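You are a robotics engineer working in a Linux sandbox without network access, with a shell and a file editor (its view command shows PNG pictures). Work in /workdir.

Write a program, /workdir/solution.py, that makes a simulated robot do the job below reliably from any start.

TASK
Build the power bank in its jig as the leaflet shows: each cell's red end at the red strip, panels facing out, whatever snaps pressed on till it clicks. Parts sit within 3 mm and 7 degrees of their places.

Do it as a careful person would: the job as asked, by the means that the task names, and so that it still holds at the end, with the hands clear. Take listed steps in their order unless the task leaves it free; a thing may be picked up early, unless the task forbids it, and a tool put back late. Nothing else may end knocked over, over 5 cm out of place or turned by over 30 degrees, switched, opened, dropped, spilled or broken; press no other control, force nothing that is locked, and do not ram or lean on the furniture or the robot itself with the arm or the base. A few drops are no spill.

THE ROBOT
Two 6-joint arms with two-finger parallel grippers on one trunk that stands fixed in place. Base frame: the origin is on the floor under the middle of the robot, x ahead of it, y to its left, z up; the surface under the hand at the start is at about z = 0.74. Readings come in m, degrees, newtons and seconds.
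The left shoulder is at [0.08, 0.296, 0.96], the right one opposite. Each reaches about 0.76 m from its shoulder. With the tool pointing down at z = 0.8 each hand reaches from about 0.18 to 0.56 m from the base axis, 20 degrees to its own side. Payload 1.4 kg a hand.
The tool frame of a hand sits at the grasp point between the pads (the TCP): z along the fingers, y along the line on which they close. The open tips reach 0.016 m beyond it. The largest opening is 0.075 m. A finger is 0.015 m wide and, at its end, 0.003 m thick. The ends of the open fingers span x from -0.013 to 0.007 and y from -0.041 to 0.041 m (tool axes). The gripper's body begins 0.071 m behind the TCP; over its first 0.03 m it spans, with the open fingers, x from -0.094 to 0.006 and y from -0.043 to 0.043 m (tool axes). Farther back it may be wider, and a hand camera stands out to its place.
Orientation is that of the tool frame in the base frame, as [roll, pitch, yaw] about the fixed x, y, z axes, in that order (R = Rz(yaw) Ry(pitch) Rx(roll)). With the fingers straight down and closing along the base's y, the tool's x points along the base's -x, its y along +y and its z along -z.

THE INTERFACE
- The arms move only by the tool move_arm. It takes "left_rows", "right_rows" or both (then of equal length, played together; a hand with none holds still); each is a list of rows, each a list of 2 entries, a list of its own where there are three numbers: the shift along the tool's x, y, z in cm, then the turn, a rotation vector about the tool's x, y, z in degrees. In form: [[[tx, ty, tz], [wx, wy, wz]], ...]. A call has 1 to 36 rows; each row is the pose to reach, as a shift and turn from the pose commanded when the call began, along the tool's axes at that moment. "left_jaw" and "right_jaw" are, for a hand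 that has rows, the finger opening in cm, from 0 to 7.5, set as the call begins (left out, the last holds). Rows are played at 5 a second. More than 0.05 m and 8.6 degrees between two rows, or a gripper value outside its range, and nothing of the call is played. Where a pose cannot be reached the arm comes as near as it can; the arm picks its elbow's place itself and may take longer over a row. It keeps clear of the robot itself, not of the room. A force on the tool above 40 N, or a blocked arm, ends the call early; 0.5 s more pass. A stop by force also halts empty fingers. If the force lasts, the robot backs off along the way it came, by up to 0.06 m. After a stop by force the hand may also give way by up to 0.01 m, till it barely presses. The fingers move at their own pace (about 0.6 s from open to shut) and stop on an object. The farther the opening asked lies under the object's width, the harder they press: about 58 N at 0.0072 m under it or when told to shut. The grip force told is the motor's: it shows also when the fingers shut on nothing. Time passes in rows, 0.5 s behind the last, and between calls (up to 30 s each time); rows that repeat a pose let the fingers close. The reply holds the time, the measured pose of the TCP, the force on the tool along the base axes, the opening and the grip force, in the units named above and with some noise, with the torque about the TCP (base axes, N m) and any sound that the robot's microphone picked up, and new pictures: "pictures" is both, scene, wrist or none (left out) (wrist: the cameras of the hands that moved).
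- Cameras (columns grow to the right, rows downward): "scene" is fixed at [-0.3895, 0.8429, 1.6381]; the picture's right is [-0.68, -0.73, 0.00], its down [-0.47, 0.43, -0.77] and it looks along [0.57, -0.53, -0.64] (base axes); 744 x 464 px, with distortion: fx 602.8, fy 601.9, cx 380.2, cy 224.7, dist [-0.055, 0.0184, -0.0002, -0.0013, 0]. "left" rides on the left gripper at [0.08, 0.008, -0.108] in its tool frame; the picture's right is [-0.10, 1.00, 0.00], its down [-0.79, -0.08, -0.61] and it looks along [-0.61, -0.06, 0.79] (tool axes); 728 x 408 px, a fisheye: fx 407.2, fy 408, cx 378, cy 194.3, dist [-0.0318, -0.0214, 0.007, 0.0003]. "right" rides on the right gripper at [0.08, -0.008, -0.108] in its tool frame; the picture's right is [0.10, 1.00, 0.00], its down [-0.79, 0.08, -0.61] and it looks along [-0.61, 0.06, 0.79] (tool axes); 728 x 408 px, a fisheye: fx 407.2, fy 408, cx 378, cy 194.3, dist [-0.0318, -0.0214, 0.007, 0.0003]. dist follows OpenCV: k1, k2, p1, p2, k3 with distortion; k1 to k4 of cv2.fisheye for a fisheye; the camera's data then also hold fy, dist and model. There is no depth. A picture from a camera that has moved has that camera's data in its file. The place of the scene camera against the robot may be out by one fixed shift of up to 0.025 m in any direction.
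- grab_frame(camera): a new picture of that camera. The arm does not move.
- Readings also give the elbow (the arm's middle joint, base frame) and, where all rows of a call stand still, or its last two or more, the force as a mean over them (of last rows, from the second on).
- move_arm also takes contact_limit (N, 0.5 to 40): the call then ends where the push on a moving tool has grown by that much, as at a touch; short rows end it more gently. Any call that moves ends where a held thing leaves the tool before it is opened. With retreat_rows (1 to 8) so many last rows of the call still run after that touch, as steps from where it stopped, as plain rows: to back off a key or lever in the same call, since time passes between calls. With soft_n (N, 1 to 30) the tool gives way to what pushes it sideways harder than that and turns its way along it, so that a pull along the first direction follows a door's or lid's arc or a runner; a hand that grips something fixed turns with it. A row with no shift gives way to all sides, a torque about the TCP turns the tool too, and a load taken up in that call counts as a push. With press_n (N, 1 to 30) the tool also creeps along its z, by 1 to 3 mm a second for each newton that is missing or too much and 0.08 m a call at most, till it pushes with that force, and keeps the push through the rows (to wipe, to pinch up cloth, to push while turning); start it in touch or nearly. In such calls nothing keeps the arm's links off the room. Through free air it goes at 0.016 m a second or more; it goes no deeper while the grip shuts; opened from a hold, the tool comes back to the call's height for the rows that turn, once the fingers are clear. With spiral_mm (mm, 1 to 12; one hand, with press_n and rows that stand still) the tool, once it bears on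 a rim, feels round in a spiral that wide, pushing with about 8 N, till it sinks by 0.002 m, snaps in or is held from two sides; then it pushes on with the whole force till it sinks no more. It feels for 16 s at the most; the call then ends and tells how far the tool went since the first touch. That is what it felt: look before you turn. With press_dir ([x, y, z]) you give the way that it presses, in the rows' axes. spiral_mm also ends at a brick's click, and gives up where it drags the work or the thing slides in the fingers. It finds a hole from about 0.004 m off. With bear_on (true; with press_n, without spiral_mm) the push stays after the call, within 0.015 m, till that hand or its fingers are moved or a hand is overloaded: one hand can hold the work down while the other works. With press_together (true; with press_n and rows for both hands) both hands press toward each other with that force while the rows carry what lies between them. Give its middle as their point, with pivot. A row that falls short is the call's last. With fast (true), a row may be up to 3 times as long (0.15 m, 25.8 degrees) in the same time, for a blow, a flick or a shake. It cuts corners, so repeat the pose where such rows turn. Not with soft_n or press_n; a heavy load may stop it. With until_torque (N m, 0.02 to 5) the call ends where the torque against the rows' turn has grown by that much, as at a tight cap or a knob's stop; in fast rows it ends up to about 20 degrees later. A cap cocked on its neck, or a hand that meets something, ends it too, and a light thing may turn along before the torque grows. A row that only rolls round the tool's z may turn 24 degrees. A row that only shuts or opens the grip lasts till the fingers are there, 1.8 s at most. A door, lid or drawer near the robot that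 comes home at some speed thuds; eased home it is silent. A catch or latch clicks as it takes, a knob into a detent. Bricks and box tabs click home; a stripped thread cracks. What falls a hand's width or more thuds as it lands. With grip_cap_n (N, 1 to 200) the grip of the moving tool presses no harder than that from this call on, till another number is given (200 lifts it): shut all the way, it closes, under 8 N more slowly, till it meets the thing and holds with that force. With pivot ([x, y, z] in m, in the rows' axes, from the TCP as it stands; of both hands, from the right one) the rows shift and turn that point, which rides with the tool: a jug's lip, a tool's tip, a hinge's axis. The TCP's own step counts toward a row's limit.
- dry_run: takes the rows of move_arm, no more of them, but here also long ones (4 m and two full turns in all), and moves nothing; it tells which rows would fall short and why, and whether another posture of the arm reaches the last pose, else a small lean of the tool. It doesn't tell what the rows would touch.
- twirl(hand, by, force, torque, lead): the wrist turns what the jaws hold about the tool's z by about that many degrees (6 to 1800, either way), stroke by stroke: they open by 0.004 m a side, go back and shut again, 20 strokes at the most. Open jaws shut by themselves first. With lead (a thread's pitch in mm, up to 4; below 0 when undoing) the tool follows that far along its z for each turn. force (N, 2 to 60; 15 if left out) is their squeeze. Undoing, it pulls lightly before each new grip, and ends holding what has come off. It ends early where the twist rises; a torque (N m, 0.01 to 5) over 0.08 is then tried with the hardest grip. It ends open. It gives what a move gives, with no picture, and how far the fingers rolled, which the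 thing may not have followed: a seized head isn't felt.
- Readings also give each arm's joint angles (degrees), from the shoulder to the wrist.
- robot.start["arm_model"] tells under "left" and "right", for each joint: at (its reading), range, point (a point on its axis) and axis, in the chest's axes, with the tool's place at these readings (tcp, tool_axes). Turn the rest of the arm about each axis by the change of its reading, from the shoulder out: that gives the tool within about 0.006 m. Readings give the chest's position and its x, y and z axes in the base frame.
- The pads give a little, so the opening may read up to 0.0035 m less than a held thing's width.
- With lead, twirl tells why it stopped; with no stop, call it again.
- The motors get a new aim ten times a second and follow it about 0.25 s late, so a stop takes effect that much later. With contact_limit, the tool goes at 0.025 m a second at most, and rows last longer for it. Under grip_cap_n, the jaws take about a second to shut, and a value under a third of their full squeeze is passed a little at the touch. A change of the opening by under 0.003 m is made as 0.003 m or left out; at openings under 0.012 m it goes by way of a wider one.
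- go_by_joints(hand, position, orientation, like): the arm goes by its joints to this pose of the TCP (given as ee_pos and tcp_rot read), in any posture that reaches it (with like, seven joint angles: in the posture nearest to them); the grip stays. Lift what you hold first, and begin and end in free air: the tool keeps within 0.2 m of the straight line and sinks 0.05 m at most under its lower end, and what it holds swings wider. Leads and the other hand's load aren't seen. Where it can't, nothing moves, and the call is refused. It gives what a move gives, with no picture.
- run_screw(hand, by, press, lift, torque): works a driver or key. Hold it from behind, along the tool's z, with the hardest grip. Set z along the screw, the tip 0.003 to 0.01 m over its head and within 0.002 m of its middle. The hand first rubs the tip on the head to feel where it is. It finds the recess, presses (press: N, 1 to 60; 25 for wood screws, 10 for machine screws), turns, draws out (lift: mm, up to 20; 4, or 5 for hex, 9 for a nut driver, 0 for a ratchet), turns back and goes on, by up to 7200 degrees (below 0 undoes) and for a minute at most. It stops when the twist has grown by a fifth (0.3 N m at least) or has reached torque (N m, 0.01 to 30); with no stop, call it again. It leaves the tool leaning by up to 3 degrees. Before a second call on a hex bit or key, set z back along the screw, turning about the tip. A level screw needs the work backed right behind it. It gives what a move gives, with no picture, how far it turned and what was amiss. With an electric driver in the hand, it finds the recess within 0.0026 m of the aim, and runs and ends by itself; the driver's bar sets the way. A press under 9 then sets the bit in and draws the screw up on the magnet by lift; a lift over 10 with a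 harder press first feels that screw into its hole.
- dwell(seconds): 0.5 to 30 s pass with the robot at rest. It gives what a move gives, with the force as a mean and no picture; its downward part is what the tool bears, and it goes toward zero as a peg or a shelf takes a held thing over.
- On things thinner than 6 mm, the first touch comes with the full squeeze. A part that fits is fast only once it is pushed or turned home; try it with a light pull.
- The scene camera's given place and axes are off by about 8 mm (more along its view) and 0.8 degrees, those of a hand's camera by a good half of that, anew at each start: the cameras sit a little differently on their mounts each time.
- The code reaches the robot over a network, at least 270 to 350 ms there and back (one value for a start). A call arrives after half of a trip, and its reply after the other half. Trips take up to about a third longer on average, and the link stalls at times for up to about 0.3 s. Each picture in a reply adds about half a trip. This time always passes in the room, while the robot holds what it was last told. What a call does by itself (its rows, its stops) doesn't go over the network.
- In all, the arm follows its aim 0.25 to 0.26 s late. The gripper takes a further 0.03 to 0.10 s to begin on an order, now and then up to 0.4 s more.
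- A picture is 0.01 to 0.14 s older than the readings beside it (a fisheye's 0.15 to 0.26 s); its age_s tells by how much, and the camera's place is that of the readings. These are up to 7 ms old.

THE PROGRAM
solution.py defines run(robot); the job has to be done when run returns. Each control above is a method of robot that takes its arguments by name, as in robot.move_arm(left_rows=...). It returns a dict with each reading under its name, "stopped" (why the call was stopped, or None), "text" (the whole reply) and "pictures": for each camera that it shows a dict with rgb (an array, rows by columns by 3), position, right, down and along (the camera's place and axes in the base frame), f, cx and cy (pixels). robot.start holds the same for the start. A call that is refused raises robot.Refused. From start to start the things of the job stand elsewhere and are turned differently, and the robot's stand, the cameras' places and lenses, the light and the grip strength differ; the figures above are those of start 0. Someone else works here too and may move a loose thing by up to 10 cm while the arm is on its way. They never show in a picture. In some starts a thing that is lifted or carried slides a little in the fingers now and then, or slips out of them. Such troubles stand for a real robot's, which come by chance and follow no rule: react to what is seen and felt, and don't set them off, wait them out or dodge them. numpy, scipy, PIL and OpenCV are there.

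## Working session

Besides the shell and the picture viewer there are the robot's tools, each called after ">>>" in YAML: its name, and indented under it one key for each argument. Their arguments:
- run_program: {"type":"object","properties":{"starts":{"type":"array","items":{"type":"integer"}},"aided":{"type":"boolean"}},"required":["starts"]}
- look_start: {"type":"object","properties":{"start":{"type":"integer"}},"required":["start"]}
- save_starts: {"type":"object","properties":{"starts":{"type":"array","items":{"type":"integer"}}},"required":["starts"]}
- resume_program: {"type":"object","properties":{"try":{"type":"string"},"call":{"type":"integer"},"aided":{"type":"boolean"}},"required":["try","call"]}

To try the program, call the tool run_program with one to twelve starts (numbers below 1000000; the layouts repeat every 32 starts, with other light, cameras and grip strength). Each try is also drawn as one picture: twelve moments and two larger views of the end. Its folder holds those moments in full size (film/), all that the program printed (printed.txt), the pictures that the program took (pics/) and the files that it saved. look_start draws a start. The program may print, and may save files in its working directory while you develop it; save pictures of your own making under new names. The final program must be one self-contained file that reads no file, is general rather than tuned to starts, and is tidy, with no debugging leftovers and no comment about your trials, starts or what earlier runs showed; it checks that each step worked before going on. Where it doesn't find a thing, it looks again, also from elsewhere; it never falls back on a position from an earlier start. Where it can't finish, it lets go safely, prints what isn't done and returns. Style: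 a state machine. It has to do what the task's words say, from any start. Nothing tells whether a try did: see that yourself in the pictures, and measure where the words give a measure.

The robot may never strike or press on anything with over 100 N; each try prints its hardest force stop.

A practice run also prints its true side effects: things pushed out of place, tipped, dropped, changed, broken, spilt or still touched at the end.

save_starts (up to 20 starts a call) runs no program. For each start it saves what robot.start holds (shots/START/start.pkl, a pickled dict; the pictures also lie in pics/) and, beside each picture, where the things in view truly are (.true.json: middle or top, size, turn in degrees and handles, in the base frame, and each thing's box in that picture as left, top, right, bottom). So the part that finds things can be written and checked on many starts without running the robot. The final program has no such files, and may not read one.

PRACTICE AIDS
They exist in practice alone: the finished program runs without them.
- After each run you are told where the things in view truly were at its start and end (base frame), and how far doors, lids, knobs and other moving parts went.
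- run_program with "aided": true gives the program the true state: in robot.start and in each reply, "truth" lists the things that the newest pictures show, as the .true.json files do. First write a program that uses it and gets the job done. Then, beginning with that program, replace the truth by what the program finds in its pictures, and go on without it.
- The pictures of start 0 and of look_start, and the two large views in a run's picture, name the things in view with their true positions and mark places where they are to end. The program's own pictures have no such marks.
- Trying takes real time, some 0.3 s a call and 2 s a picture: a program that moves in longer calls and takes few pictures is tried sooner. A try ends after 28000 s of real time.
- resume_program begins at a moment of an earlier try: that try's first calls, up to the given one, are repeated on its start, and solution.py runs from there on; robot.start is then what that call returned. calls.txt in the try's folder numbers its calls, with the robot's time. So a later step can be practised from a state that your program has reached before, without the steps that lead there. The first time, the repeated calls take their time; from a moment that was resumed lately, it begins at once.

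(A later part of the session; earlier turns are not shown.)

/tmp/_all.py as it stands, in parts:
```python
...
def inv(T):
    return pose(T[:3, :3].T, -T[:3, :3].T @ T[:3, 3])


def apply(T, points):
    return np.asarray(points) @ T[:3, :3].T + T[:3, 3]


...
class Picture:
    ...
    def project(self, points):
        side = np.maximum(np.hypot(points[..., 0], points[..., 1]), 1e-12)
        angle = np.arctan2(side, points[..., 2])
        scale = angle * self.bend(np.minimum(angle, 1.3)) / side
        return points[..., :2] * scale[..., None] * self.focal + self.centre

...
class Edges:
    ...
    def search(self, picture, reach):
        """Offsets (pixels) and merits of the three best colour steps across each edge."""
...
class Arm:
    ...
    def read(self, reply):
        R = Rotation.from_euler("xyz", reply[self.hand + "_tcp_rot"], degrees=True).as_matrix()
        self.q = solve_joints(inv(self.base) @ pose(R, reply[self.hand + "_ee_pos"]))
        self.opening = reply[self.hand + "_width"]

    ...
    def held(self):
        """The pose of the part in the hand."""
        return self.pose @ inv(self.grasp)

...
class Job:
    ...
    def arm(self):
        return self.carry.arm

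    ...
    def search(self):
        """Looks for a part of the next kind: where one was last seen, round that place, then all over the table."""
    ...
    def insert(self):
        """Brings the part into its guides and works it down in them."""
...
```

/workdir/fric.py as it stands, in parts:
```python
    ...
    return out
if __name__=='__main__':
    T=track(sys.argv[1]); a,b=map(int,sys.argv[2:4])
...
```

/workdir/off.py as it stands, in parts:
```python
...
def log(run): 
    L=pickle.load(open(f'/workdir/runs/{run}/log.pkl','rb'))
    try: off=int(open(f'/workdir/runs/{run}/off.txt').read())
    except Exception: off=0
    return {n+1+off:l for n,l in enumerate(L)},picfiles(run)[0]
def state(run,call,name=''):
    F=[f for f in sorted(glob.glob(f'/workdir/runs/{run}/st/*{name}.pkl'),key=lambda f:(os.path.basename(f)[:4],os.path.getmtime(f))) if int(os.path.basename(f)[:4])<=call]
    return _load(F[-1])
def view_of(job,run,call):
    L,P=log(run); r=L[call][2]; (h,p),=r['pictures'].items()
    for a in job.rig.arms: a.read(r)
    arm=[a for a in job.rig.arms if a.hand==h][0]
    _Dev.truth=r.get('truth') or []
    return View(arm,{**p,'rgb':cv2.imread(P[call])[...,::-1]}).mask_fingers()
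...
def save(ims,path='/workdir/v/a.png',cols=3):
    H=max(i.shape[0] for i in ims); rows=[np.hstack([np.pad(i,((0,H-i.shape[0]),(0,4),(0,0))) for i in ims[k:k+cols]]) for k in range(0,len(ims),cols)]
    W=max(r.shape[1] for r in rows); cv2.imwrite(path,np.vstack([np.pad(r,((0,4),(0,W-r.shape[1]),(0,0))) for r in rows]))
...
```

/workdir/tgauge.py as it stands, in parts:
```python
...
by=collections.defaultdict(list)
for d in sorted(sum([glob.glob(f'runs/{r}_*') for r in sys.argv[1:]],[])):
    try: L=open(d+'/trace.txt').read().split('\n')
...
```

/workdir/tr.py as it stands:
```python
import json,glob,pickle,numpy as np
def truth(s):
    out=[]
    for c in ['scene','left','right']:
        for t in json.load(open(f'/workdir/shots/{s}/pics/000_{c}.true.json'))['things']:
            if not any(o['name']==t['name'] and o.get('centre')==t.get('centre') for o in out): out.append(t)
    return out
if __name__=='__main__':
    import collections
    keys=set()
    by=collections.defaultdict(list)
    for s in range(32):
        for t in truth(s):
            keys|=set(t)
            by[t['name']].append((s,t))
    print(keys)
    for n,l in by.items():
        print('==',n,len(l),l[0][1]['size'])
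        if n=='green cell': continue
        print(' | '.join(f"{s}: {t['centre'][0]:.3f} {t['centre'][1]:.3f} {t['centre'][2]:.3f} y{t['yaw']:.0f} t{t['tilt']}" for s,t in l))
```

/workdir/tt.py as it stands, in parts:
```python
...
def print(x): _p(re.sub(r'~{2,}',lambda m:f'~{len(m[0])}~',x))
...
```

```bash
cd /workdir && python3 - <<'E'
import re
L=open('/workdir/runs/026_start2/trace.txt').read().split('\n')
i=[k for k,l in enumerate(L) if 'PLAN butt' in l][0]
print('\n'.join(l[:190] for l in L[i-1:i+34] if 'settle' not in l and ' rub ' not in l))
E
python3 - <<'E'
import sys; sys.path.insert(0,'/workdir')
from tr import truth
for s in range(32):
    T=truth(s); o=f'{s:2d} '
    for n in ('red lamp button','charge display'):
        t=[t for t in T if t['name']==n]
        o+=(f"{n[-6:]} ({t[0]['centre'][0]:.3f},{t[0]['centre'][1]:.3f}) z{t[0]['centre'][2]:.3f} y{t[0]['yaw']:.0f} t{t[0]['tilt']}   " if t else n[-6:]+' ?   ')
    print(o,end='\n' if s%2 else '| ')
E
```

```text
[338] END release lid done t=642
[338] PLAN button right c2.2 final r-1 p30 at -9 0 13 open 28.7 t=642 1s
[341]   reexamine 0.55 1.00 d 0.7 -2.4 0.0 1.8 12.1 -0.1 
[341]   reexamine 0.57 1.00 d 0.9 -2.6 0.2 0.7 13.5 -0.0 
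[341] inspect button right c1.7 final r0 p30 at -7 0 14 open 28.7 true 655 -328 747 y75 t90 (est 654.7 -329.4 745.5) 2s
[351]   grip 0.0 -> 14.8 F 56.8
[353]     fit part 0.27 n28 d 2.4 -0.1 2.3 -0.1 -1.2 -0.0
[353]    gauge d 2.4 -0.1 2.3 -0.1 -1.2 -0.0 true 649 -330 789 y105 t94 (est 653.2 -329.6 785.3)
[355]     fit part 0.24 n26 d 0.6 -0.0 1.3 -0.0 -1.3 -0.0
[355]     fit part 0.23 n27 d 0.9 0.1 1.1 0.1 -6.2 0.0
[355]    gauge d -0.0 -0.0 -0.0 -0.0 0.0 0.0 
[355]     fit housing 0.60 n309 d 1.2 0.5 -1.1 -0.2 -0.4 -0.2
[355]   measure True 0.2 1.3 27.8 0.3 -1.0 0.6 true 468 115 814 y143 t94 (est 470.1 118.5 809.5)
[357]     fit part 0.29 n25 d 1.9 0.0 2.9 0.0 -1.4 0.0
[357]     fit part 0.28 n25 d 3.1 0.0 2.6 0.0 -8.8 0.0
[357]    gauge d -0.0 -0.0 -0.0 -0.0 -0.0 0.0 
[357]     fit housing 0.46 n289 d 0.8 0.6 -0.7 0.5 -0.5 -0.3
[357]   measure True -0.4 0.3 12.6 0.7 0.4 0.4 true 468 114 799 y143 t95 (est 470.0 117.7 794.5)
[358]   hop 3.0 0.0 -> 0.4 0.1 4.4 0.2 ends 4.4 4.4 F [7.3, 6.4, 2.3]
 0 button (0.371,-0.338) z0.753 y13 t0   isplay (0.576,-0.205) z0.747 y156 t0   |  1 button (0.360,-0.039) z0.745 y41 t0   isplay (0.344,-0.237) z0.755 y-66 t0   
 2 button (0.655,-0.328) z0.747 y75 t90   isplay (0.543,-0.408) z0.755 y-7 t0   |  3 button (0.530,-0.159) z0.745 y-11 t0   isplay (0.301,-0.354) z0.747 y71 t0   
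 4 button (0.477,-0.435) z0.745 y-154 t0   isplay (0.227,-0.312) z0.747 y-138 t0   |  5 button (0.497,-0.406) z0.753 y85 t0   isplay (0.354,-0.188) z0.747 y150 t0   
 6 button (0.592,-0.164) z0.753 y152 t0   isplay (0.305,-0.068) z0.747 y56 t0   |  7 button (0.769,-0.232) z0.745 y24 t0   isplay (0.319,0.108) z0.747 y89 t0   
 8 button (0.390,-0.114) z0.745 y158 t0   isplay (0.436,-0.428) z0.747 y-42 t0   |  9 button (0.658,-0.164) z0.745 y139 t0   isplay (0.396,-0.428) z0.747 y147 t0   
10 button (0.592,-0.530) z0.745 y-7 t0   isplay (0.470,-0.401) z0.755 y26 t0   | 11 button (0.713,-0.293) z0.745 y173 t0   isplay (0.339,-0.144) z0.747 y72 t0   
12 button (0.305,-0.232) z0.745 y92 t0   isplay (0.558,-0.341) z0.755 y-109 t0   | 13 button (0.646,-0.160) z0.745 y73 t0   isplay (0.622,-0.358) z0.747 y-66 t0   
14 button (0.331,-0.032) z0.745 y-91 t0   isplay (0.580,-0.071) z0.747 y-70 t0   | 15 button (0.368,-0.008) z0.745 y106 t0   isplay (0.653,-0.073) z0.747 y32 t0   
16 button (0.228,-0.404) z0.745 y31 t0   isplay (0.422,-0.473) z0.747 y-49 t90   | 17 button (0.294,-0.250) z0.745 y168 t0   isplay (0.337,-0.338) z0.747 y-177 t0   
18 button (0.323,-0.359) z0.745 y-1 t0   isplay (0.593,-0.309) z0.747 y149 t0   | 19 button (0.275,-0.118) z0.745 y-80 t0   isplay (0.323,-0.332) z0.747 y-84 t0   
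20 button (0.483,-0.412) z0.745 y77 t0   isplay (0.396,-0.189) z0.747 y-112 t0   | 21 button (0.352,0.125) z0.745 y81 t0   isplay (0.571,-0.092) z0.747 y61 t0   
22 button (0.557,-0.187) z0.745 y2 t0   isplay (0.661,-0.423) z0.747 y-26 t0   | 23 button (0.668,-0.213) z0.745 y-35 t0   isplay (0.357,-0.403) z0.747 y-19 t0   
24 button (0.430,-0.050) z0.750 y116 t15   isplay (0.336,-0.094) z0.747 y-131 t0   | 25 button (0.274,-0.459) z0.745 y166 t0   isplay (0.582,-0.240) z0.747 y155 t0   
26 button (0.337,-0.010) z0.745 y-52 t0   isplay (0.578,0.044) z0.747 y-18 t0   | 27 button (0.490,-0.415) z0.753 y136 t0   isplay (0.285,-0.369) z0.747 y140 t0   
28 button (0.333,-0.220) z0.745 y-97 t0   isplay (0.504,-0.368) z0.747 y-74 t0   | 29 button (0.279,-0.132) z0.745 y62 t0   isplay (0.254,-0.047) z0.747 y87 t0   
30 button (0.526,-0.270) z0.745 y-62 t0   isplay (0.463,-0.339) z0.747 y163 t90   | 31 button (0.460,-0.211) z0.753 y171 t0   isplay (0.664,-0.203) z0.747 y51 t0   
```

```bash
cd /workdir && python3 - <<'E'
from off import *
run='026_start2'; ims=[]
for call,st in ((341,'inspect'),(353,'take'),(357,'insert')):
    j=state(run,call+2 if st=='inspect' else call+1,''); v=view_of(j,run,call)
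    T=inv(v.camera)@(j.part.pose if st=='inspect' else v.arm.held)
    c=v.project(T[:3,3]).astype(int); im=cv2.imread(log(run)[1][call])[max(c[1]-45,0):c[1]+45,c[0]-50:c[0]+50][::-1,::-1]
    ims.append(cv2.resize(im,None,fx=4,fy=4,interpolation=cv2.INTER_CUBIC))
save(ims)
E
cat src/h_find.py | sed -n 1,200p
```

```text
# ---------------------------------------------------------------- finding things by their colour

HUES = ["other", "green", "blue", "red", "yellow", "orange", "pale", "black"]
HUE_OF = {GREEN: "green", DARK_GREEN: "green", BLUE: "blue", GLOW: "blue", DIGIT: "blue", RED: "red",
          YELLOW: "yellow", ORANGE: "orange", WHITE: "pale", GREY: "pale", FLOOR: "pale", METAL: "pale",
          LAMP_RIM: "pale", BLACK: "black", SCREEN: "black"}
WORK_AREA = np.array([(0.13, -0.68), (1.2, 0.76)])


def chroma(rgb):
    logs = np.log(rgb.astype(np.float32) + 4)
    return np.stack([logs[..., 0] - logs[..., 1], logs[..., 1] - logs[..., 2], logs.mean(-1)], -1)


def wood_colour(views):
    """The table's colour as this camera shows it: the white balance for all its pictures."""
    values = np.vstack([chroma(view.rgb[::4, ::4])[view.hidden[::4, ::4] == 0] for view in views])
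    return np.median(values[(abs(values[:, 0] - 0.33) < 0.22) & (abs(values[:, 1] - 0.52) < 0.28)], 0)


def hue_map(view):
    if view.hues is None:
        u, v, light = np.moveaxis(chroma(cv2.GaussianBlur(view.rgb, (0, 0), 0.7)) - view.arm.wood, -1, 0)
        tests = [(u < -0.55) & (v > -0.17), (u < -0.35) & (v < -0.6) & (light > -1.3), u > 0.62, (v > 0.55) & (u < 0.08),
                 (v > 0.35) & (u > 0.22), (u < -0.09) & (v < -0.16) & (light > -0.9), (light < -0.9) & (u < 0.08) & (v < 0.05)]
        view.hues = np.select(tests, range(1, len(HUES))).astype(np.uint8)
    return view.hues


def hues_of(colours):
    hues = np.zeros(len(colours), np.uint8)
    for colour, hue in HUE_OF.items():
        hues[(colours == colour).all(1)] = HUES.index(hue)
    return hues


def hues_at(view, pixels):
    u, v = np.round(pixels[..., 0]).astype(int), np.round(pixels[..., 1]).astype(int)
    return hue_map(view)[v.clip(0, view.height - 1), u.clip(0, view.width - 1)]


def on_level(view, pixels, height):
    camera = view.camera
    rays = view.rays(pixels.astype(float)) @ camera[:3, :3].T
    return camera[:3, 3] + rays * ((height - camera[2, 3]) / np.minimum(rays[:, 2], -0.05))[:, None]


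def hull_mask(view, shape, T, margin):
    """The pixels within a margin of the outline of a shape at the pose T in the camera."""
    mask = np.zeros_like(view.hidden)
    seen = apply(T, shape.points)
    pixels = view.project(seen[seen[:, 2] > 0.02])
    if len(pixels):
        cv2.fillConvexPoly(mask, cv2.convexHull(np.round(pixels).astype(np.int32)), 1)
        mask = cv2.dilate(mask, np.ones((2 * int(margin * view.focal[0] / norm(T[:3, 3]) + 3) + 1,) * 2, np.uint8))
    return mask > 0


def stains(view, hue, taken, height, least, most=1.0):
    """Table points of each patch of that hue that is not taken and whose area lies between the limits."""
    mask = (hue_map(view) == HUES.index(hue)) & (view.hidden == 0) & ~taken
    _, labels, stats, _ = cv2.connectedComponentsWithStats(cv2.dilate(mask.astype(np.uint8), np.ones((5, 5), np.uint8)))
    for label in np.flatnonzero(stats[1:, cv2.CC_STAT_AREA] > 70) + 1:
        points = on_level(view, np.argwhere(mask & (labels == label))[:, ::-1], height)
        middle = np.median(points, 0)
        range_ = norm(middle - view.camera[:3, 3])
        inside = (middle[:2] > WORK_AREA[0]).all() and (middle[:2] < WORK_AREA[1]).all()
        if inside and range_ < 0.7 and least < len(points) * (range_ / view.focal[0]) ** 2 < most:
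            yield points


def stencil(shape, rest):
    """Points on the top of a resting shape with their hues, and points round it."""
    corners = apply(rest, shape.points)
    low, high = corners.min(0), corners.max(0)
    draws = np.random.default_rng(0).uniform(low, high, (300, 3))
    eye, turned = 10 * Z, inv(rest)
    rays = unit(draws * [1, 1, 0] - eye)
    depth, colour, _ = shape.cast(apply(turned, eye), rays @ rest[:3, :3])
    hues = hues_of(colour)
    chosen = np.flatnonzero(np.isfinite(depth) & (hues > 0))[:60]
    tops = eye + rays[chosen] * (depth[chosen, None] + min(3 * MM, (high - low).min() / 2))
    around = unit(np.random.default_rng(1).normal(size=(30, 2)))
    around = around / np.abs(around).max(1, keepdims=True) * (high[:2] + 7 * MM)
    return tops, hues[chosen], np.c_[around, np.zeros(30)]


def best_placing(view, shape, hue, rest, height, points, taken):
    """The place and turn in which a resting shape best covers a patch of colour."""
    tops, hues, around = stencil(shape, rest)
    probes = np.vstack([tops, around])
    rng, to_camera = np.random.default_rng(0), inv(view.camera)
    main = np.linalg.eigh(np.cov(points[:, :2].T))[1][:, 1]
    yaws = np.r_[rng.uniform(0, 2 * np.pi, 600), np.arctan2(main[1], main[0]) + rng.integers(0, 4, 300) * np.pi / 2]
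    anchors = tops[rng.integers(0, len(tops), len(yaws))]
    turned = (anchors[:, 0] + 1j * anchors[:, 1]) * np.exp(1j * yaws)
    trials = np.c_[points[rng.integers(0, len(points), len(yaws)), :2] - np.c_[turned.real, turned.imag], yaws]
    for step in (6, 4, 2.5, 1.5, 1):
        flat = (probes[:, 0] + 1j * probes[:, 1]) * np.exp(1j * trials[:, 2:]) + trials[:, :1] + 1j * trials[:, 1:2]
        pixels = view.project(apply(to_camera, np.stack(np.broadcast_arrays(flat.real, flat.imag, probes[:, 2] + height), -1)))
        found, shown = hues_at(view, pixels), view.shows(pixels)
        u, v = np.round(pixels).astype(int).transpose(2, 0, 1)
        shown &= ~taken[v.clip(0, view.height - 1), u.clip(0, view.width - 1)]
        n = len(tops)
        votes = (np.where(found[:, :n] == hues, 1, -0.5) * shown[:, :n]).mean(1)
        votes -= 0.5 * ((found[:, n:] == HUES.index(hue)) & shown[:, n:]).mean(1)
        best = trials[np.argsort(-votes)[:30]]
        sizes = step * MM * np.array([1, 1, 1 / np.abs(tops[:, :2]).max()])
        trials = np.vstack([best, np.repeat(best, 10, 0) + rng.normal(size=(300, 3)) * sizes])
    return pose(rot(Z * best[0, 2]), (*best[0, :2], height)) @ rest


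def painted(view, shape, T, pixels):
    """The hue that a shape at the pose T in the camera gives each pixel, and its distance there.
    Steep pale faces take on the table's colour, so they count for nothing."""
    depth, colour, normal = shape.cast(inv(T)[:3, 3], view.rays(pixels) @ T[:3, :3])
    hues = hues_of(colour)
    hues[(hues == HUES.index("pale")) & (normal @ (view.up @ T[:3, :3]) < 0.5)] = 0
    return hues, depth


def pixels_over(view, shape, T, margin=0):
    corners = view.project(apply(T, shape.points))
    return np.random.default_rng(0).uniform(corners.min(0) - margin, corners.max(0) + margin, (2000, 2))


def likeness(view, shape, T, others=()):
    """How well the picture's colours agree with a shape at the pose T in the camera, and how much of it shows."""
    pixels = pixels_over(view, shape, T, 6)
    hues, depth = painted(view, shape, T, pixels)
    behind = render(others, view.rays(pixels), Z)[0]
    shown = (hues > 0) & view.shows(pixels) & (behind > depth - MM)
    if shown.sum() < 5:
        return 0.0, 0.0
    found = hues_at(view, pixels)
    beside = found[np.isinf(depth) & np.isinf(behind) & view.shows(pixels)]
    clutter = np.isin(beside, [np.bincount(hues[shown]).argmax(), HUES.index("pale")]).sum() / (len(beside) + 20)
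    return (found[shown] == hues[shown]).mean() * min(1, 1.25 - clutter) ** 2, shown.sum() / (hues > 0).sum()


def contest(view, shape, T, rival):
    """From 1 to -1: how far the marks on a shape speak for its pose T in the camera rather than the rival pose."""
    pixels = pixels_over(view, shape, T)
    hues = np.array([painted(view, shape, at, pixels)[0] for at in (T, rival)])
    marks = (hues > 0) & (hues != HUES.index("pale")) & (hues[0] != hues[1]) & view.shows(pixels)
    votes = (np.where(hues == hues_at(view, pixels), 1, -1) * marks).sum(1)
    return (votes[0] - votes[1]) / (marks.sum() + 100 * len(pixels) / np.ptp(pixels, axis=0).prod())
```

View /workdir/v/a.png

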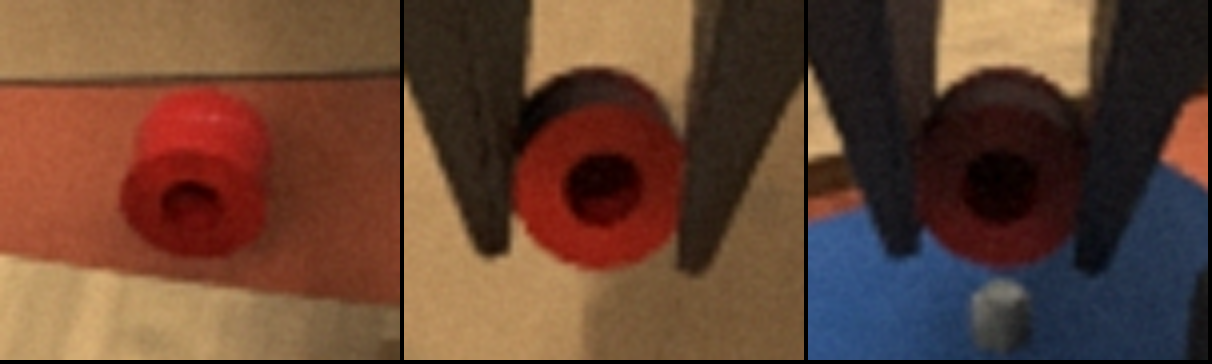

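```bash
cd /workdir && cat src/b_vision.py
```

```text
# ---------------------------------------------------------------- pictures and model fitting

OPPONENT = np.array([[0.33, 0.45, 0.22], [0.9, -0.9, 0.0], [0.35, 0.35, -0.7]], np.float32)
BACKDROP = np.array([175, 115, 70.0])


class Picture:
    """One fisheye picture of a hand's camera."""

    def __init__(self, data):
        self.rgb = np.ascontiguousarray(data["rgb"])
        self.focal = np.array([data["f"], data["fy"]])
        self.centre = np.array([data["cx"], data["cy"]])
        self.dist = data["dist"]
        self.height, self.width = self.rgb.shape[:2]
        self.tones = self.rgb.astype(np.float32) @ OPPONENT.T
        self.hidden = np.zeros((self.height, self.width), np.uint8)

    def bend(self, angle):
        a2, k = angle * angle, self.dist
        return 1 + a2 * (k[0] + a2 * (k[1] + a2 * (k[2] + a2 * k[3])))

    def project(self, points):
        side = np.maximum(np.hypot(points[..., 0], points[..., 1]), 1e-12)
        angle = np.arctan2(side, points[..., 2])
        scale = angle * self.bend(np.minimum(angle, 1.3)) / side
        return points[..., :2] * scale[..., None] * self.focal + self.centre

    def rays(self, pixels):
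        xy = (pixels - self.centre) / self.focal
        radius = np.maximum(np.hypot(xy[..., 0], xy[..., 1]), 1e-12)
        angle = radius
        for _ in range(6):
            angle = radius / self.bend(np.minimum(angle, 1.3))
        return np.concatenate([xy * (np.sin(angle) / radius)[..., None], np.cos(angle)[..., None]], -1)

    def shows(self, pixels, border=4):
        u, v = np.round(pixels[..., 0]).astype(int), np.round(pixels[..., 1]).astype(int)
        inside = (u >= border) & (u < self.width - border) & (v >= border) & (v < self.height - border)
        return inside & (self.hidden[v.clip(0, self.height - 1), u.clip(0, self.width - 1)] == 0)

    def sample(self, image, pixels):
        pixels = pixels.astype(np.float32)
        return cv2.remap(image, pixels[..., 0], pixels[..., 1], cv2.INTER_LINEAR, borderMode=cv2.BORDER_REPLICATE)


class Shape:
    """A rigid thing made of coloured boxes (x0, x1, y0, y1, z0, z1, colour) and
    cylinders (axis, centre, radius, half length, colour), in millimetres."""

    def __init__(self, boxes=(), cylinders=(), step=2.0):
        self.recipe = list(boxes), list(cylinders)
        limits = np.array([b[:6] for b in boxes], float).reshape(-1, 3, 2) * MM
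        self.low, self.high = limits.min(2), limits.max(2)
        self.colours = np.array([b[6] for b in boxes], float).reshape(-1, 3)
        self.cylinders = [(a, np.array(c) * MM, r * MM, h * MM, np.array(col, float)) for a, c, r, h, col in cylinders]
        self.step = step * MM
        points, tangents = [], []
        for low, high in zip(self.low, self.high):
            for a in range(3):
                along = self.stations(low[a], high[a])
                b, c = (a + 1) % 3, (a + 2) % 3
                for vb in {low[b], high[b]} if high[b] - low[b] > 0.1 * MM else {high[b]}:
                    for vc in {low[c], high[c]} if high[c] - low[c] > 0.1 * MM else {high[c]}:
                        p = np.zeros((len(along), 3))
                        p[:, a], p[:, b], p[:, c] = along, vb, vc
                        points.append(p)
                        tangents.append(np.tile(np.eye(3)[a], (len(along), 1)))
        for a, centre, radius, half, _ in self.cylinders:
            u, v, w = np.roll(np.eye(3), -a - 1, 0)
            phi = np.linspace(0, 2 * np.pi, max(12, int(2 * np.pi * radius / self.step)), endpoint=False)[:, None]
            for end in (-half, half) if half > 0.1 * MM else (half,):
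                points.append(centre + end * w + radius * (np.cos(phi) * u + np.sin(phi) * v))
                tangents.append(np.cos(phi) * v - np.sin(phi) * u)
        self.points, self.tangents = np.vstack(points), np.vstack(tangents)
        self.bounds = np.array([self.points.min(0), self.points.max(0)])
        self.corners = np.array(np.meshgrid(*self.bounds.T)).reshape(3, -1).T

    def joined(self, other, place):
        """This shape together with another one at that place."""
        offset, (boxes, cylinders) = place / MM, other.recipe
        return Shape(self.recipe[0] + [(*box[:6] + np.repeat(offset, 2), box[6]) for box in boxes],
                     self.recipe[1] + [(a, centre + offset, *rest) for a, centre, *rest in cylinders])

    def stations(self, start, end):
        if end - start < 1.8 * MM:
            return np.zeros(0)
        count = max(1, int(round((end - start) / self.step)))
        return start + (np.arange(count) + 0.5) * (end - start) / count

    def edges(self, eye):
        """Points and tangents of all edges, with the outlines of the cylinders as seen from the eye."""
        points, tangents = [self.points], [self.tangents]
        for a, centre, radius, half, _ in self.cylinders:
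            w = np.eye(3)[a]
            out = (eye - centre) * (1 - w)
            along = self.stations(-half, half)[:, None]
            if norm(out) > radius:
                c = radius / norm(out)
                for side in (-1, 1):
                    rim = c * unit(out) + side * np.sqrt(1 - c * c) * np.cross(w, unit(out))
                    points.append(centre + radius * rim + along * w)
                    tangents.append(np.tile(w, (len(along), 1)))
        return np.vstack(points), np.vstack(tangents)

    def distance(self, points):
        """A lower bound on each point's distance from the shape; negative inside it."""
        gap = np.full(points.shape[:-1], np.inf)
        for low, high in zip(self.low, self.high):
            gap = np.minimum(gap, np.maximum(low - points, points - high).max(-1))
        for a, centre, radius, half, _ in self.cylinders:
            offset = points - centre
            gap = np.minimum(gap, np.maximum(np.linalg.norm(np.delete(offset, a, -1), axis=-1) - radius,
                                             np.abs(offset[..., a]) - half))
        return gap

    def cast(self, eye, rays):
        """Distance, colour and surface normal where each ray first meets the shape."""
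        count = len(rays)
        depth, colour, normal = np.full(count, np.inf), np.zeros((count, 3)), np.zeros((count, 3))
        slope = 1 / np.where(np.abs(rays) < 1e-9, 1e-9, rays)
        t0, t1 = (self.bounds[0] - MM - eye) * slope, (self.bounds[1] + MM - eye) * slope
        near = np.flatnonzero(np.minimum(t0, t1).max(1) <= np.maximum(t0, t1).min(1))
        if len(self.low) and len(near):
            s = slope[near].astype(np.float32)
            lo, hi = (self.low - eye).astype(np.float32), (self.high - eye).astype(np.float32)
            enter, leave = np.float32(0), np.float32(np.inf)
            for a in range(3):
                t0, t1 = s[:, a, None] * lo[:, a], s[:, a, None] * hi[:, a]
                enter, leave = np.maximum(enter, np.minimum(t0, t1)), np.minimum(leave, np.maximum(t0, t1))
            enter[(enter > leave) | (enter <= 0)] = np.inf
            box = enter.argmin(1)
            depth[near], colour[near] = enter[np.arange(len(near)), box], self.colours[box]
            face = np.minimum(s * lo[box], s * hi[box]).argmax(1)
            normal[near, face] = -np.sign(rays[near, face])
        for a, centre, radius, half, paint in self.cylinders if len(near) else ():
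            w = np.eye(3)[a]
            o, d = (eye - centre) * (1 - w), rays[near] * (1 - w)
            qa, qb = np.maximum((d * d).sum(1), 1e-12), d @ o
            disc = qb * qb - qa * (o @ o - radius * radius)
            root = np.sqrt(np.maximum(disc, 0))
            side_in, side_out = (-qb - root) / qa, (-qb + root) / qa
            t0, t1 = (centre[a] - half - eye[a]) * slope[near, a], (centre[a] + half - eye[a]) * slope[near, a]
            t = np.maximum(side_in, np.minimum(t0, t1))
            hit = (disc > 0) & (t <= np.minimum(side_out, np.maximum(t0, t1))) & (t > 0) & (t < depth[near])
            facing = np.where((t > side_in)[:, None], -np.sign(slope[near, a, None]) * w, (o + t[:, None] * d) / radius)
            depth[near[hit]], colour[near[hit]], normal[near[hit]] = t[hit], paint, facing[hit]
        return depth, colour, normal


def render(bodies, rays, up):
    """Distance, expected colour and body number along rays; bodies are (shape, pose in the camera)."""
    depth, colour, owner = np.full(len(rays), np.inf), np.tile(BACKDROP, (len(rays), 1)), np.full(len(rays), -1)
    for number, (shape, T) in enumerate(bodies):
        t, paint, normal = shape.cast(inv(T)[:3, 3], rays @ T[:3, :3])
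        hit = t < depth
        light = 0.6 + 0.4 * np.maximum(normal[hit] @ (up @ T[:3, :3]), -0.3)
        depth[hit], colour[hit], owner[hit] = t[hit], paint[hit] * light[:, None], number
    return depth, colour, owner


class Edges:
    """Model edges in a picture: where they should be, and how they move with the model's pose."""

    def __init__(self, picture, T, points, tangents):
        seen = apply(T, points)
        self.points, self.seen, self.pixels = points, seen, picture.project(seen)
        step = 1e-5
        grad = np.stack([picture.project(seen + step * T[:3, a]) - self.pixels for a in range(3)], -1) / step
        self.along = unit(np.einsum("nij,nj->ni", grad, tangents))
        self.across = self.along[:, ::-1] * [-1, 1]
        gain = np.einsum("ni,nij->nj", self.across, grad)
        self.jacobian = np.hstack([gain, np.cross(points, gain)])
        self.contrast = np.zeros((len(points), 3))

    def keep(self, chosen):
        for name, value in vars(self).items():
            setattr(self, name, value[chosen])
        return self

    def search(self, picture, reach):
        """Offsets (pixels) and merits of the three best colour steps across each edge."""
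        offsets = np.arange(-reach - 2, reach + 2.1, 0.5)
        line = self.pixels[:, None] + offsets[:, None] * self.across[:, None]
        profile = sum(picture.sample(picture.tones, line + s * self.along[:, None]) for s in (-1.4, 0, 1.4)) / 3
        slope = (profile[:, 3:-1] - profile[:, 1:-3]) / 2 + (profile[:, 4:] - profile[:, :-4]) / 4
        response = np.einsum("nkc,nc->nk", slope, unit(self.contrast))
        before, here, after = response[:, :-2], response[:, 1:-1], response[:, 2:]
        agreement = here / np.maximum(np.linalg.norm(slope[:, 1:-1], axis=2), 1e-6)
        faint = 2.0 + 0.07 * np.linalg.norm(self.contrast, axis=1)[:, None]
        merit = here * here / (here * here + faint * faint) * agreement * agreement
        merit *= (here > before) & (here >= after) & (here > 1.5) & picture.shows(line[:, 3:-3], 2)
        best = np.argsort(-merit, 1)[:, :3]
        fine = 0.25 * (after - before) / np.maximum(2 * here - before - after, 1e-6)
        return np.take_along_axis(offsets[3:-3] + fine.clip(-0.5, 0.5), best, 1), np.take_along_axis(merit, best, 1)


def visible_edges(picture, shape, T, up, others=(), limit=900):
    """The edges of a shape at the pose T (in the camera) that the picture should show."""
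    points, tangents = shape.edges(inv(T)[:3, 3])
    seen = apply(T, points)
    chosen = picture.shows(picture.project(seen)) & (np.abs((unit(seen) * (tangents @ T[:3, :3].T)).sum(1)) < 0.95)
    points, tangents, seen = points[chosen], tangents[chosen], seen[chosen]
    bodies = [(shape, T)] + list(others)
    clear = render(bodies, unit(seen), up)[0] > np.linalg.norm(seen, axis=1) - 0.4 * MM
    edges = Edges(picture, T, points[clear], tangents[clear])
    sides = [render(bodies, picture.rays(edges.pixels + s * edges.across), up) for s in (-1.6, -0.3, 0.3, 1.6)]
    edges.contrast = (sides[2][1] - sides[1][1]) @ OPPONENT.T
    wide = (sides[3][1] - sides[0][1]) @ OPPONENT.T
    strength = np.linalg.norm(edges.contrast, axis=1)
    lone = np.linalg.norm(wide - edges.contrast, axis=1) < 0.6 * strength
    own = (sides[1][2] == 0) | (sides[2][2] == 0)
    good = np.flatnonzero((strength > 14) & lone & own)
    return edges.keep(good[np.linspace(0, len(good) - 1, min(limit, len(good))).astype(int)])


def align(jacobian, offsets, merits, information, pull, start, widths):
    """The small motion that best lays the edges on the steps found, held by a Gaussian prior."""
    motion = start
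    for width in widths:
        miss = offsets - (jacobian @ motion)[:, None]
        likeness = merits * np.exp(-0.5 * (miss / width) ** 2)
        share = likeness / (likeness.sum(1, keepdims=True) + 0.08)
        noise = max(1.0, 1.5 * width) ** 2
        hessian = information + (jacobian.T * (share.sum(1) / noise)) @ jacobian
        motion = np.linalg.solve(hessian, information @ pull + jacobian.T @ (share * offsets).sum(1) / noise)
    miss = offsets - (jacobian @ motion)[:, None]
    match = (merits * np.exp(-0.5 * (miss / 0.9) ** 2)).max(1)
    return motion, hessian, match


class Fit:
    """A fitted pose in the camera, its covariance in its own frame, and how well the picture bears it out."""

    def __init__(self, T, cov, score=0.0, count=0, cost=0.0):
        self.T, self.cov, self.score, self.count, self.cost = T, cov, score, count, cost

    @property
    def merit(self):
        return self.score * self.count / (self.count + 12) - 0.004 * self.cost


def fit_edges(picture, edges_at, prior, cov, rivals=3):
    """Finds the pose near the prior at which the edges given by edges_at(pose) match the picture."""
    information = np.linalg.inv(cov)
    edges = edges_at(prior)
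    if len(edges.points) < 8:
        return Fit(prior, cov)
    blur = np.sqrt(np.einsum("ni,ij,nj->n", edges.jacobian, cov, edges.jacobian))
    reach = int(np.clip(3 * np.percentile(blur, 80) + 3, 5, 45))
    offsets, merits = edges.search(picture, reach)
    few = np.linspace(0, len(offsets) - 1, min(len(offsets), 200)).astype(int)
    width = max(1.5, reach / 10)
    grid = np.arange(-reach - 1, reach + 2)
    table = (merits[few, :, None] * np.exp(-0.5 * ((offsets[few, :, None] - grid) / width) ** 2)).max(1)
    draws = np.random.default_rng(0).normal(size=(3000, 6)) * np.linspace(0, 1.5, 3000)[:, None] ** 0.3
    motions = draws @ np.linalg.cholesky(cov).T
    moved = motions @ edges.jacobian[few].T
    votes = table[np.arange(len(few)), np.round(moved + reach + 1).astype(int).clip(0, len(grid) - 1)].mean(1)
    votes -= 0.002 * (draws * draws).sum(1)
    trials = []
    for _ in range(8):
        top = votes.argmax()
        motion, _, match = align(edges.jacobian[few], offsets[few], merits[few], information, np.zeros(6),
                                 motions[top], (1.5 * width, width, width, 1.3, 1.0))
        trials.append((match.mean() - 0.002 * motion @ information @ motion, motion))
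        votes[np.abs(moved - moved[top]).mean(1) < 1.2 * width] = -np.inf
    fits, tried = [], []
    trials.sort(key=lambda trial: -trial[0])
    for vote, motion in trials:
        fresh = all(np.abs(edges.jacobian @ (motion - other)).mean() > 1.2 for other in tried)
        if fresh and len(tried) < rivals and vote > trials[0][0] - 0.12:
            tried.append(motion)
            fits.append(refine_edges(picture, edges_at, prior, cov, prior @ from_twist(motion)))
    return max(fits, key=lambda f: f.merit)


def refine_edges(picture, edges_at, prior, cov, T):
    information = np.linalg.inv(cov)
    fit = Fit(prior, cov)
    for reach, widths in ((6, (2.5, 1.8, 1.3, 1.0)), (4, (1.3, 1.0, 0.8, 0.8)), (4, (1.0, 0.8, 0.8))):
        edges = edges_at(T)
        if len(edges.points) < 8:
            return Fit(prior, cov)
        offsets, merits = edges.search(picture, reach)
        motion, hessian, match = align(edges.jacobian, offsets, merits, information, to_twist(inv(T) @ prior),
                                       np.zeros(6), widths)
        T = T @ from_twist(motion)
        away = to_twist(inv(prior) @ T)
        weight = np.minimum(np.linalg.norm(edges.contrast, axis=1), 70)
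        fit = Fit(T, np.linalg.inv(hessian), match @ weight / weight.sum(), len(match), away @ information @ away)
        if reach == 4 and np.abs(edges.jacobian @ motion).mean() < 0.25:
            break
    return fit


def fit_shape(picture, shape, prior, cov, up, others=(), rivals=3):
    """Fits a shape to a picture; the other bodies, given as they lie about the prior, move along with it."""
    def edges_at(T):
        return visible_edges(picture, shape, T, up, [(other, T @ inv(prior) @ at) for other, at in others])

    return fit_edges(picture, edges_at, prior, cov, rivals)


def support(picture, shape, T, up, others):
    """How well a picture bears out a shape at just that pose."""
    edges = visible_edges(picture, shape, T, up, others)
    if not len(edges.points):
        return 0.0
    offsets, merits = edges.search(picture, 4)
    return (merits * np.exp(-0.5 * (offsets / 1.2) ** 2)).max(1).sum() / (len(offsets) + 20)


def along_ray(T, mm):
    """Covariance of a pose T in the camera that is in doubt only in its distance."""
    ray = np.r_[unit(T[:3, 3]) @ T[:3, :3], np.zeros(3)]
    return np.outer(ray, ray) * (mm * MM) ** 2
```

```bash
cd /workdir && cat > tinsp.py <<'E'
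from off import *
import re
def cases(name,runs):
    for d in sorted(sum([glob.glob(f'runs/{r}_*') for r in runs],[])):
        try: L=open(d+'/trace.txt').read().split('\n')
        except: continue
        for k,l in enumerate(L):
            w=l.split()
            if len(w)>7 and w[1]=='inspect' and w[2]==name:
                t=[x for x in L[k+1:k+9] if 'gauge d' in x and 'true' in x]
                yield d[5:],int(w[0][1:-1]),l,(int(t[0].split()[0][1:-1]) if t else None),(t[0] if t else '')
def crop(run,call,v,p,r=45,s=3):
    c=v.project(apply(inv(v.camera),p)).astype(int); im=np.pad(cv2.imread(log(run)[1][call]),((r,r),(r,r),(0,0)))[c[1]:c[1]+2*r,c[0]:c[0]+2*r][::-1,::-1]
    return cv2.resize(im,None,fx=s,fy=s,interpolation=cv2.INTER_CUBIC)
class Hunch: pass
import off; off.Hunch=Hunch
if __name__=='__main__':
    ims=[]
    for run,n,l,m,t in cases(sys.argv[1],sys.argv[2:]):
        j=state(run,n,'take'); v=view_of(j,run,n); ims.append(crop(run,n,v,j.part.place,36,2.6)); cv2.putText(ims[-1],run.replace('start','')+re.search(r' t\d+',l)[0],(2,12),0,.45,(255,255,255),1)
        if m: 
            j=state(run,m); v=view_of(j,run,m); ims.append(crop(run,m,v,v.arm.held[:3,3],36,2.6))
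    save(ims,cols=8)
E
python3 tinsp.py button 021 026
```

```text
(no output)
```

View /workdir/v/a.png

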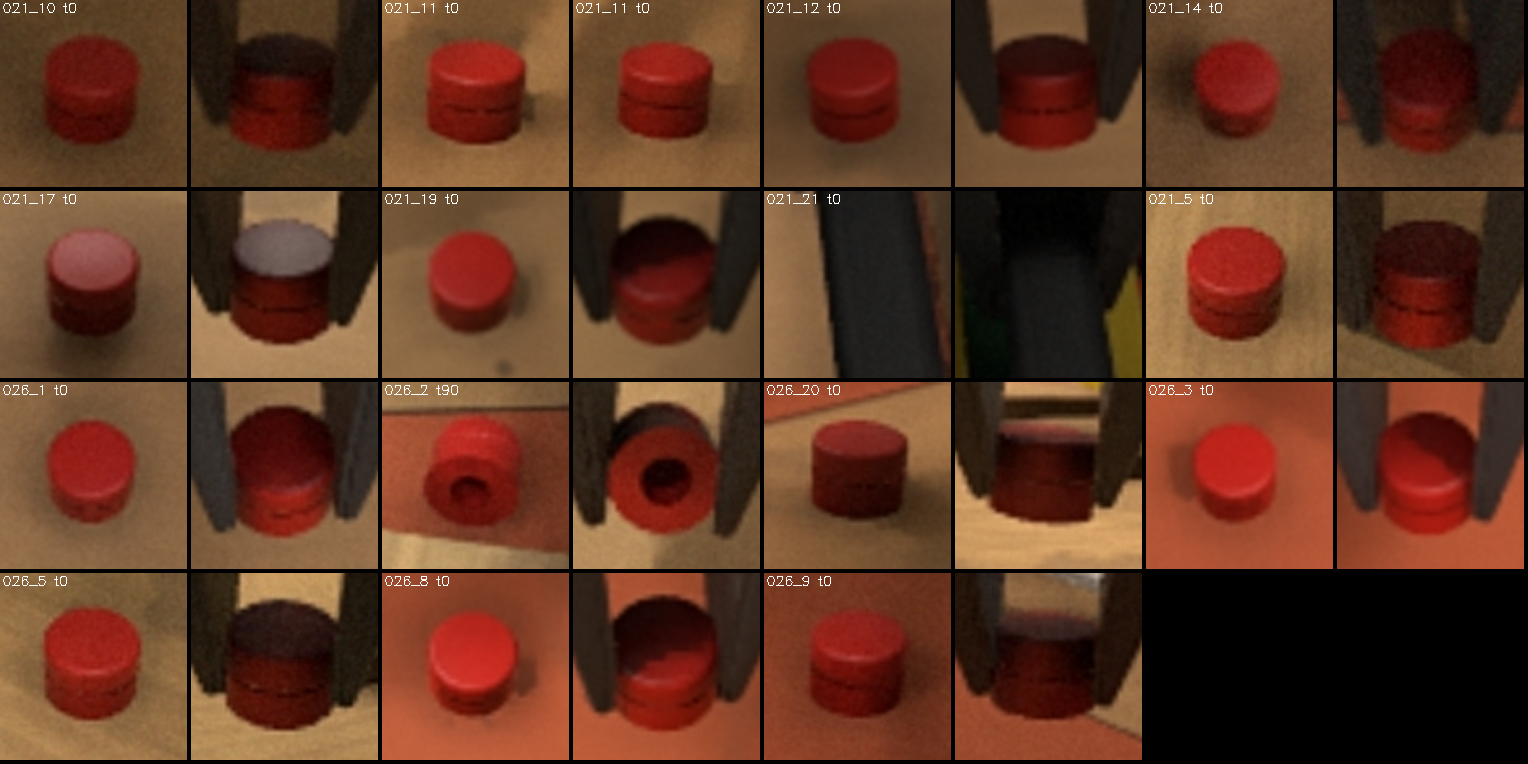

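```bash
cd /workdir && for s in 021_start15 021_start21 022_start15 022_start16; do python3 tt.py $s | grep -i -E "==|display" | cut -c1-420; done; python3 tinsp.py display 021_start15 021_start21 022_start15 022_start16 2>&1 | tail -1; sed -i 's/glob.glob(f.runs\/{r}_\*.)/glob.glob(f"runs\/{r}"+("" if "start" in r else "_*"))/' tinsp.py;  python3 tinsp.py display 021_start15 021_start21 022_start15 022_start16
```

```text
== 021_start15
[281]display r c7.2 D r0 p38: [295]display r c4.9 D r0 p-43: [313]display r c2.7 r0 p-37: -0.3,2.2,1.5 0.6,1.7,0.7 0.4,1.8,1.1 0.8,2.0,1.3 0.4,1.4,1.0 1.3,-0.1,0.6 | -4.0,3.0,3.6 -3.4,2.7,3.7 -2.4,1.6,3.6 -1.6,0.9,3.4 -2.3,-0.4,4.0 -0.8,-0.1,3.4 | -4.2,3.4,4.1 -3.1,1.9,4.0 -1.9,2.5,3.9 -0.8,-0.1,3.8 nosnap(r,p50) open t=840
== 021_start21
[351]display r c6.7 D r0 p38: [371]display r c6.5 D r0 p-30: [388]display l c5.4 D r0 p15: [406]display r c6.5 D r0 p-30: [419]display l c5.0 D r0 p0: [435]display r c6.5 D r0 p-30: [449]display l c0.8 r0 p15: [466] !! stopped in row 3 (left hand): the force on the tool passed its limit at 51 N (the readings are from after the stop); the commanded pose is no
[481]display l c1.0 r0 p14: -0.1,0.3,0.9 s SNAP done t=1302
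== 022_start15
[100]display r c7.0 D r0 p45: [114]display r c4.9 D r0 p-42: [131]display l c6.5 D r0 p-30: [150]display r c6.5 D r0 p-37: [163]display r c6.5 D r0 p-30: [178]display r c6.5 D r0 p-30: [190]display r c0.5 r0 p8: 3.1,-3.9,0.1 [203] !! the right tool went since the first touch: [0.0001, -0.0003, 0.0003]
s SNAP display [238]lamp_pa l c2.5 r-20 p26: 3.4,5.3,12.2/13.5 [253] !! the left tool went since the first touch: [-0.0003, -0.0003, -0.0048]
== 022_start16
[95]display r c6.7 D r0 p38: [112]display r c2.7 r0 p-37: 2.4,0.2,1.6 [123] !! the right tool went since the first touch: [0.0019, -0.002, -0.0002]
ValueError: max() iterable argument is empty
```

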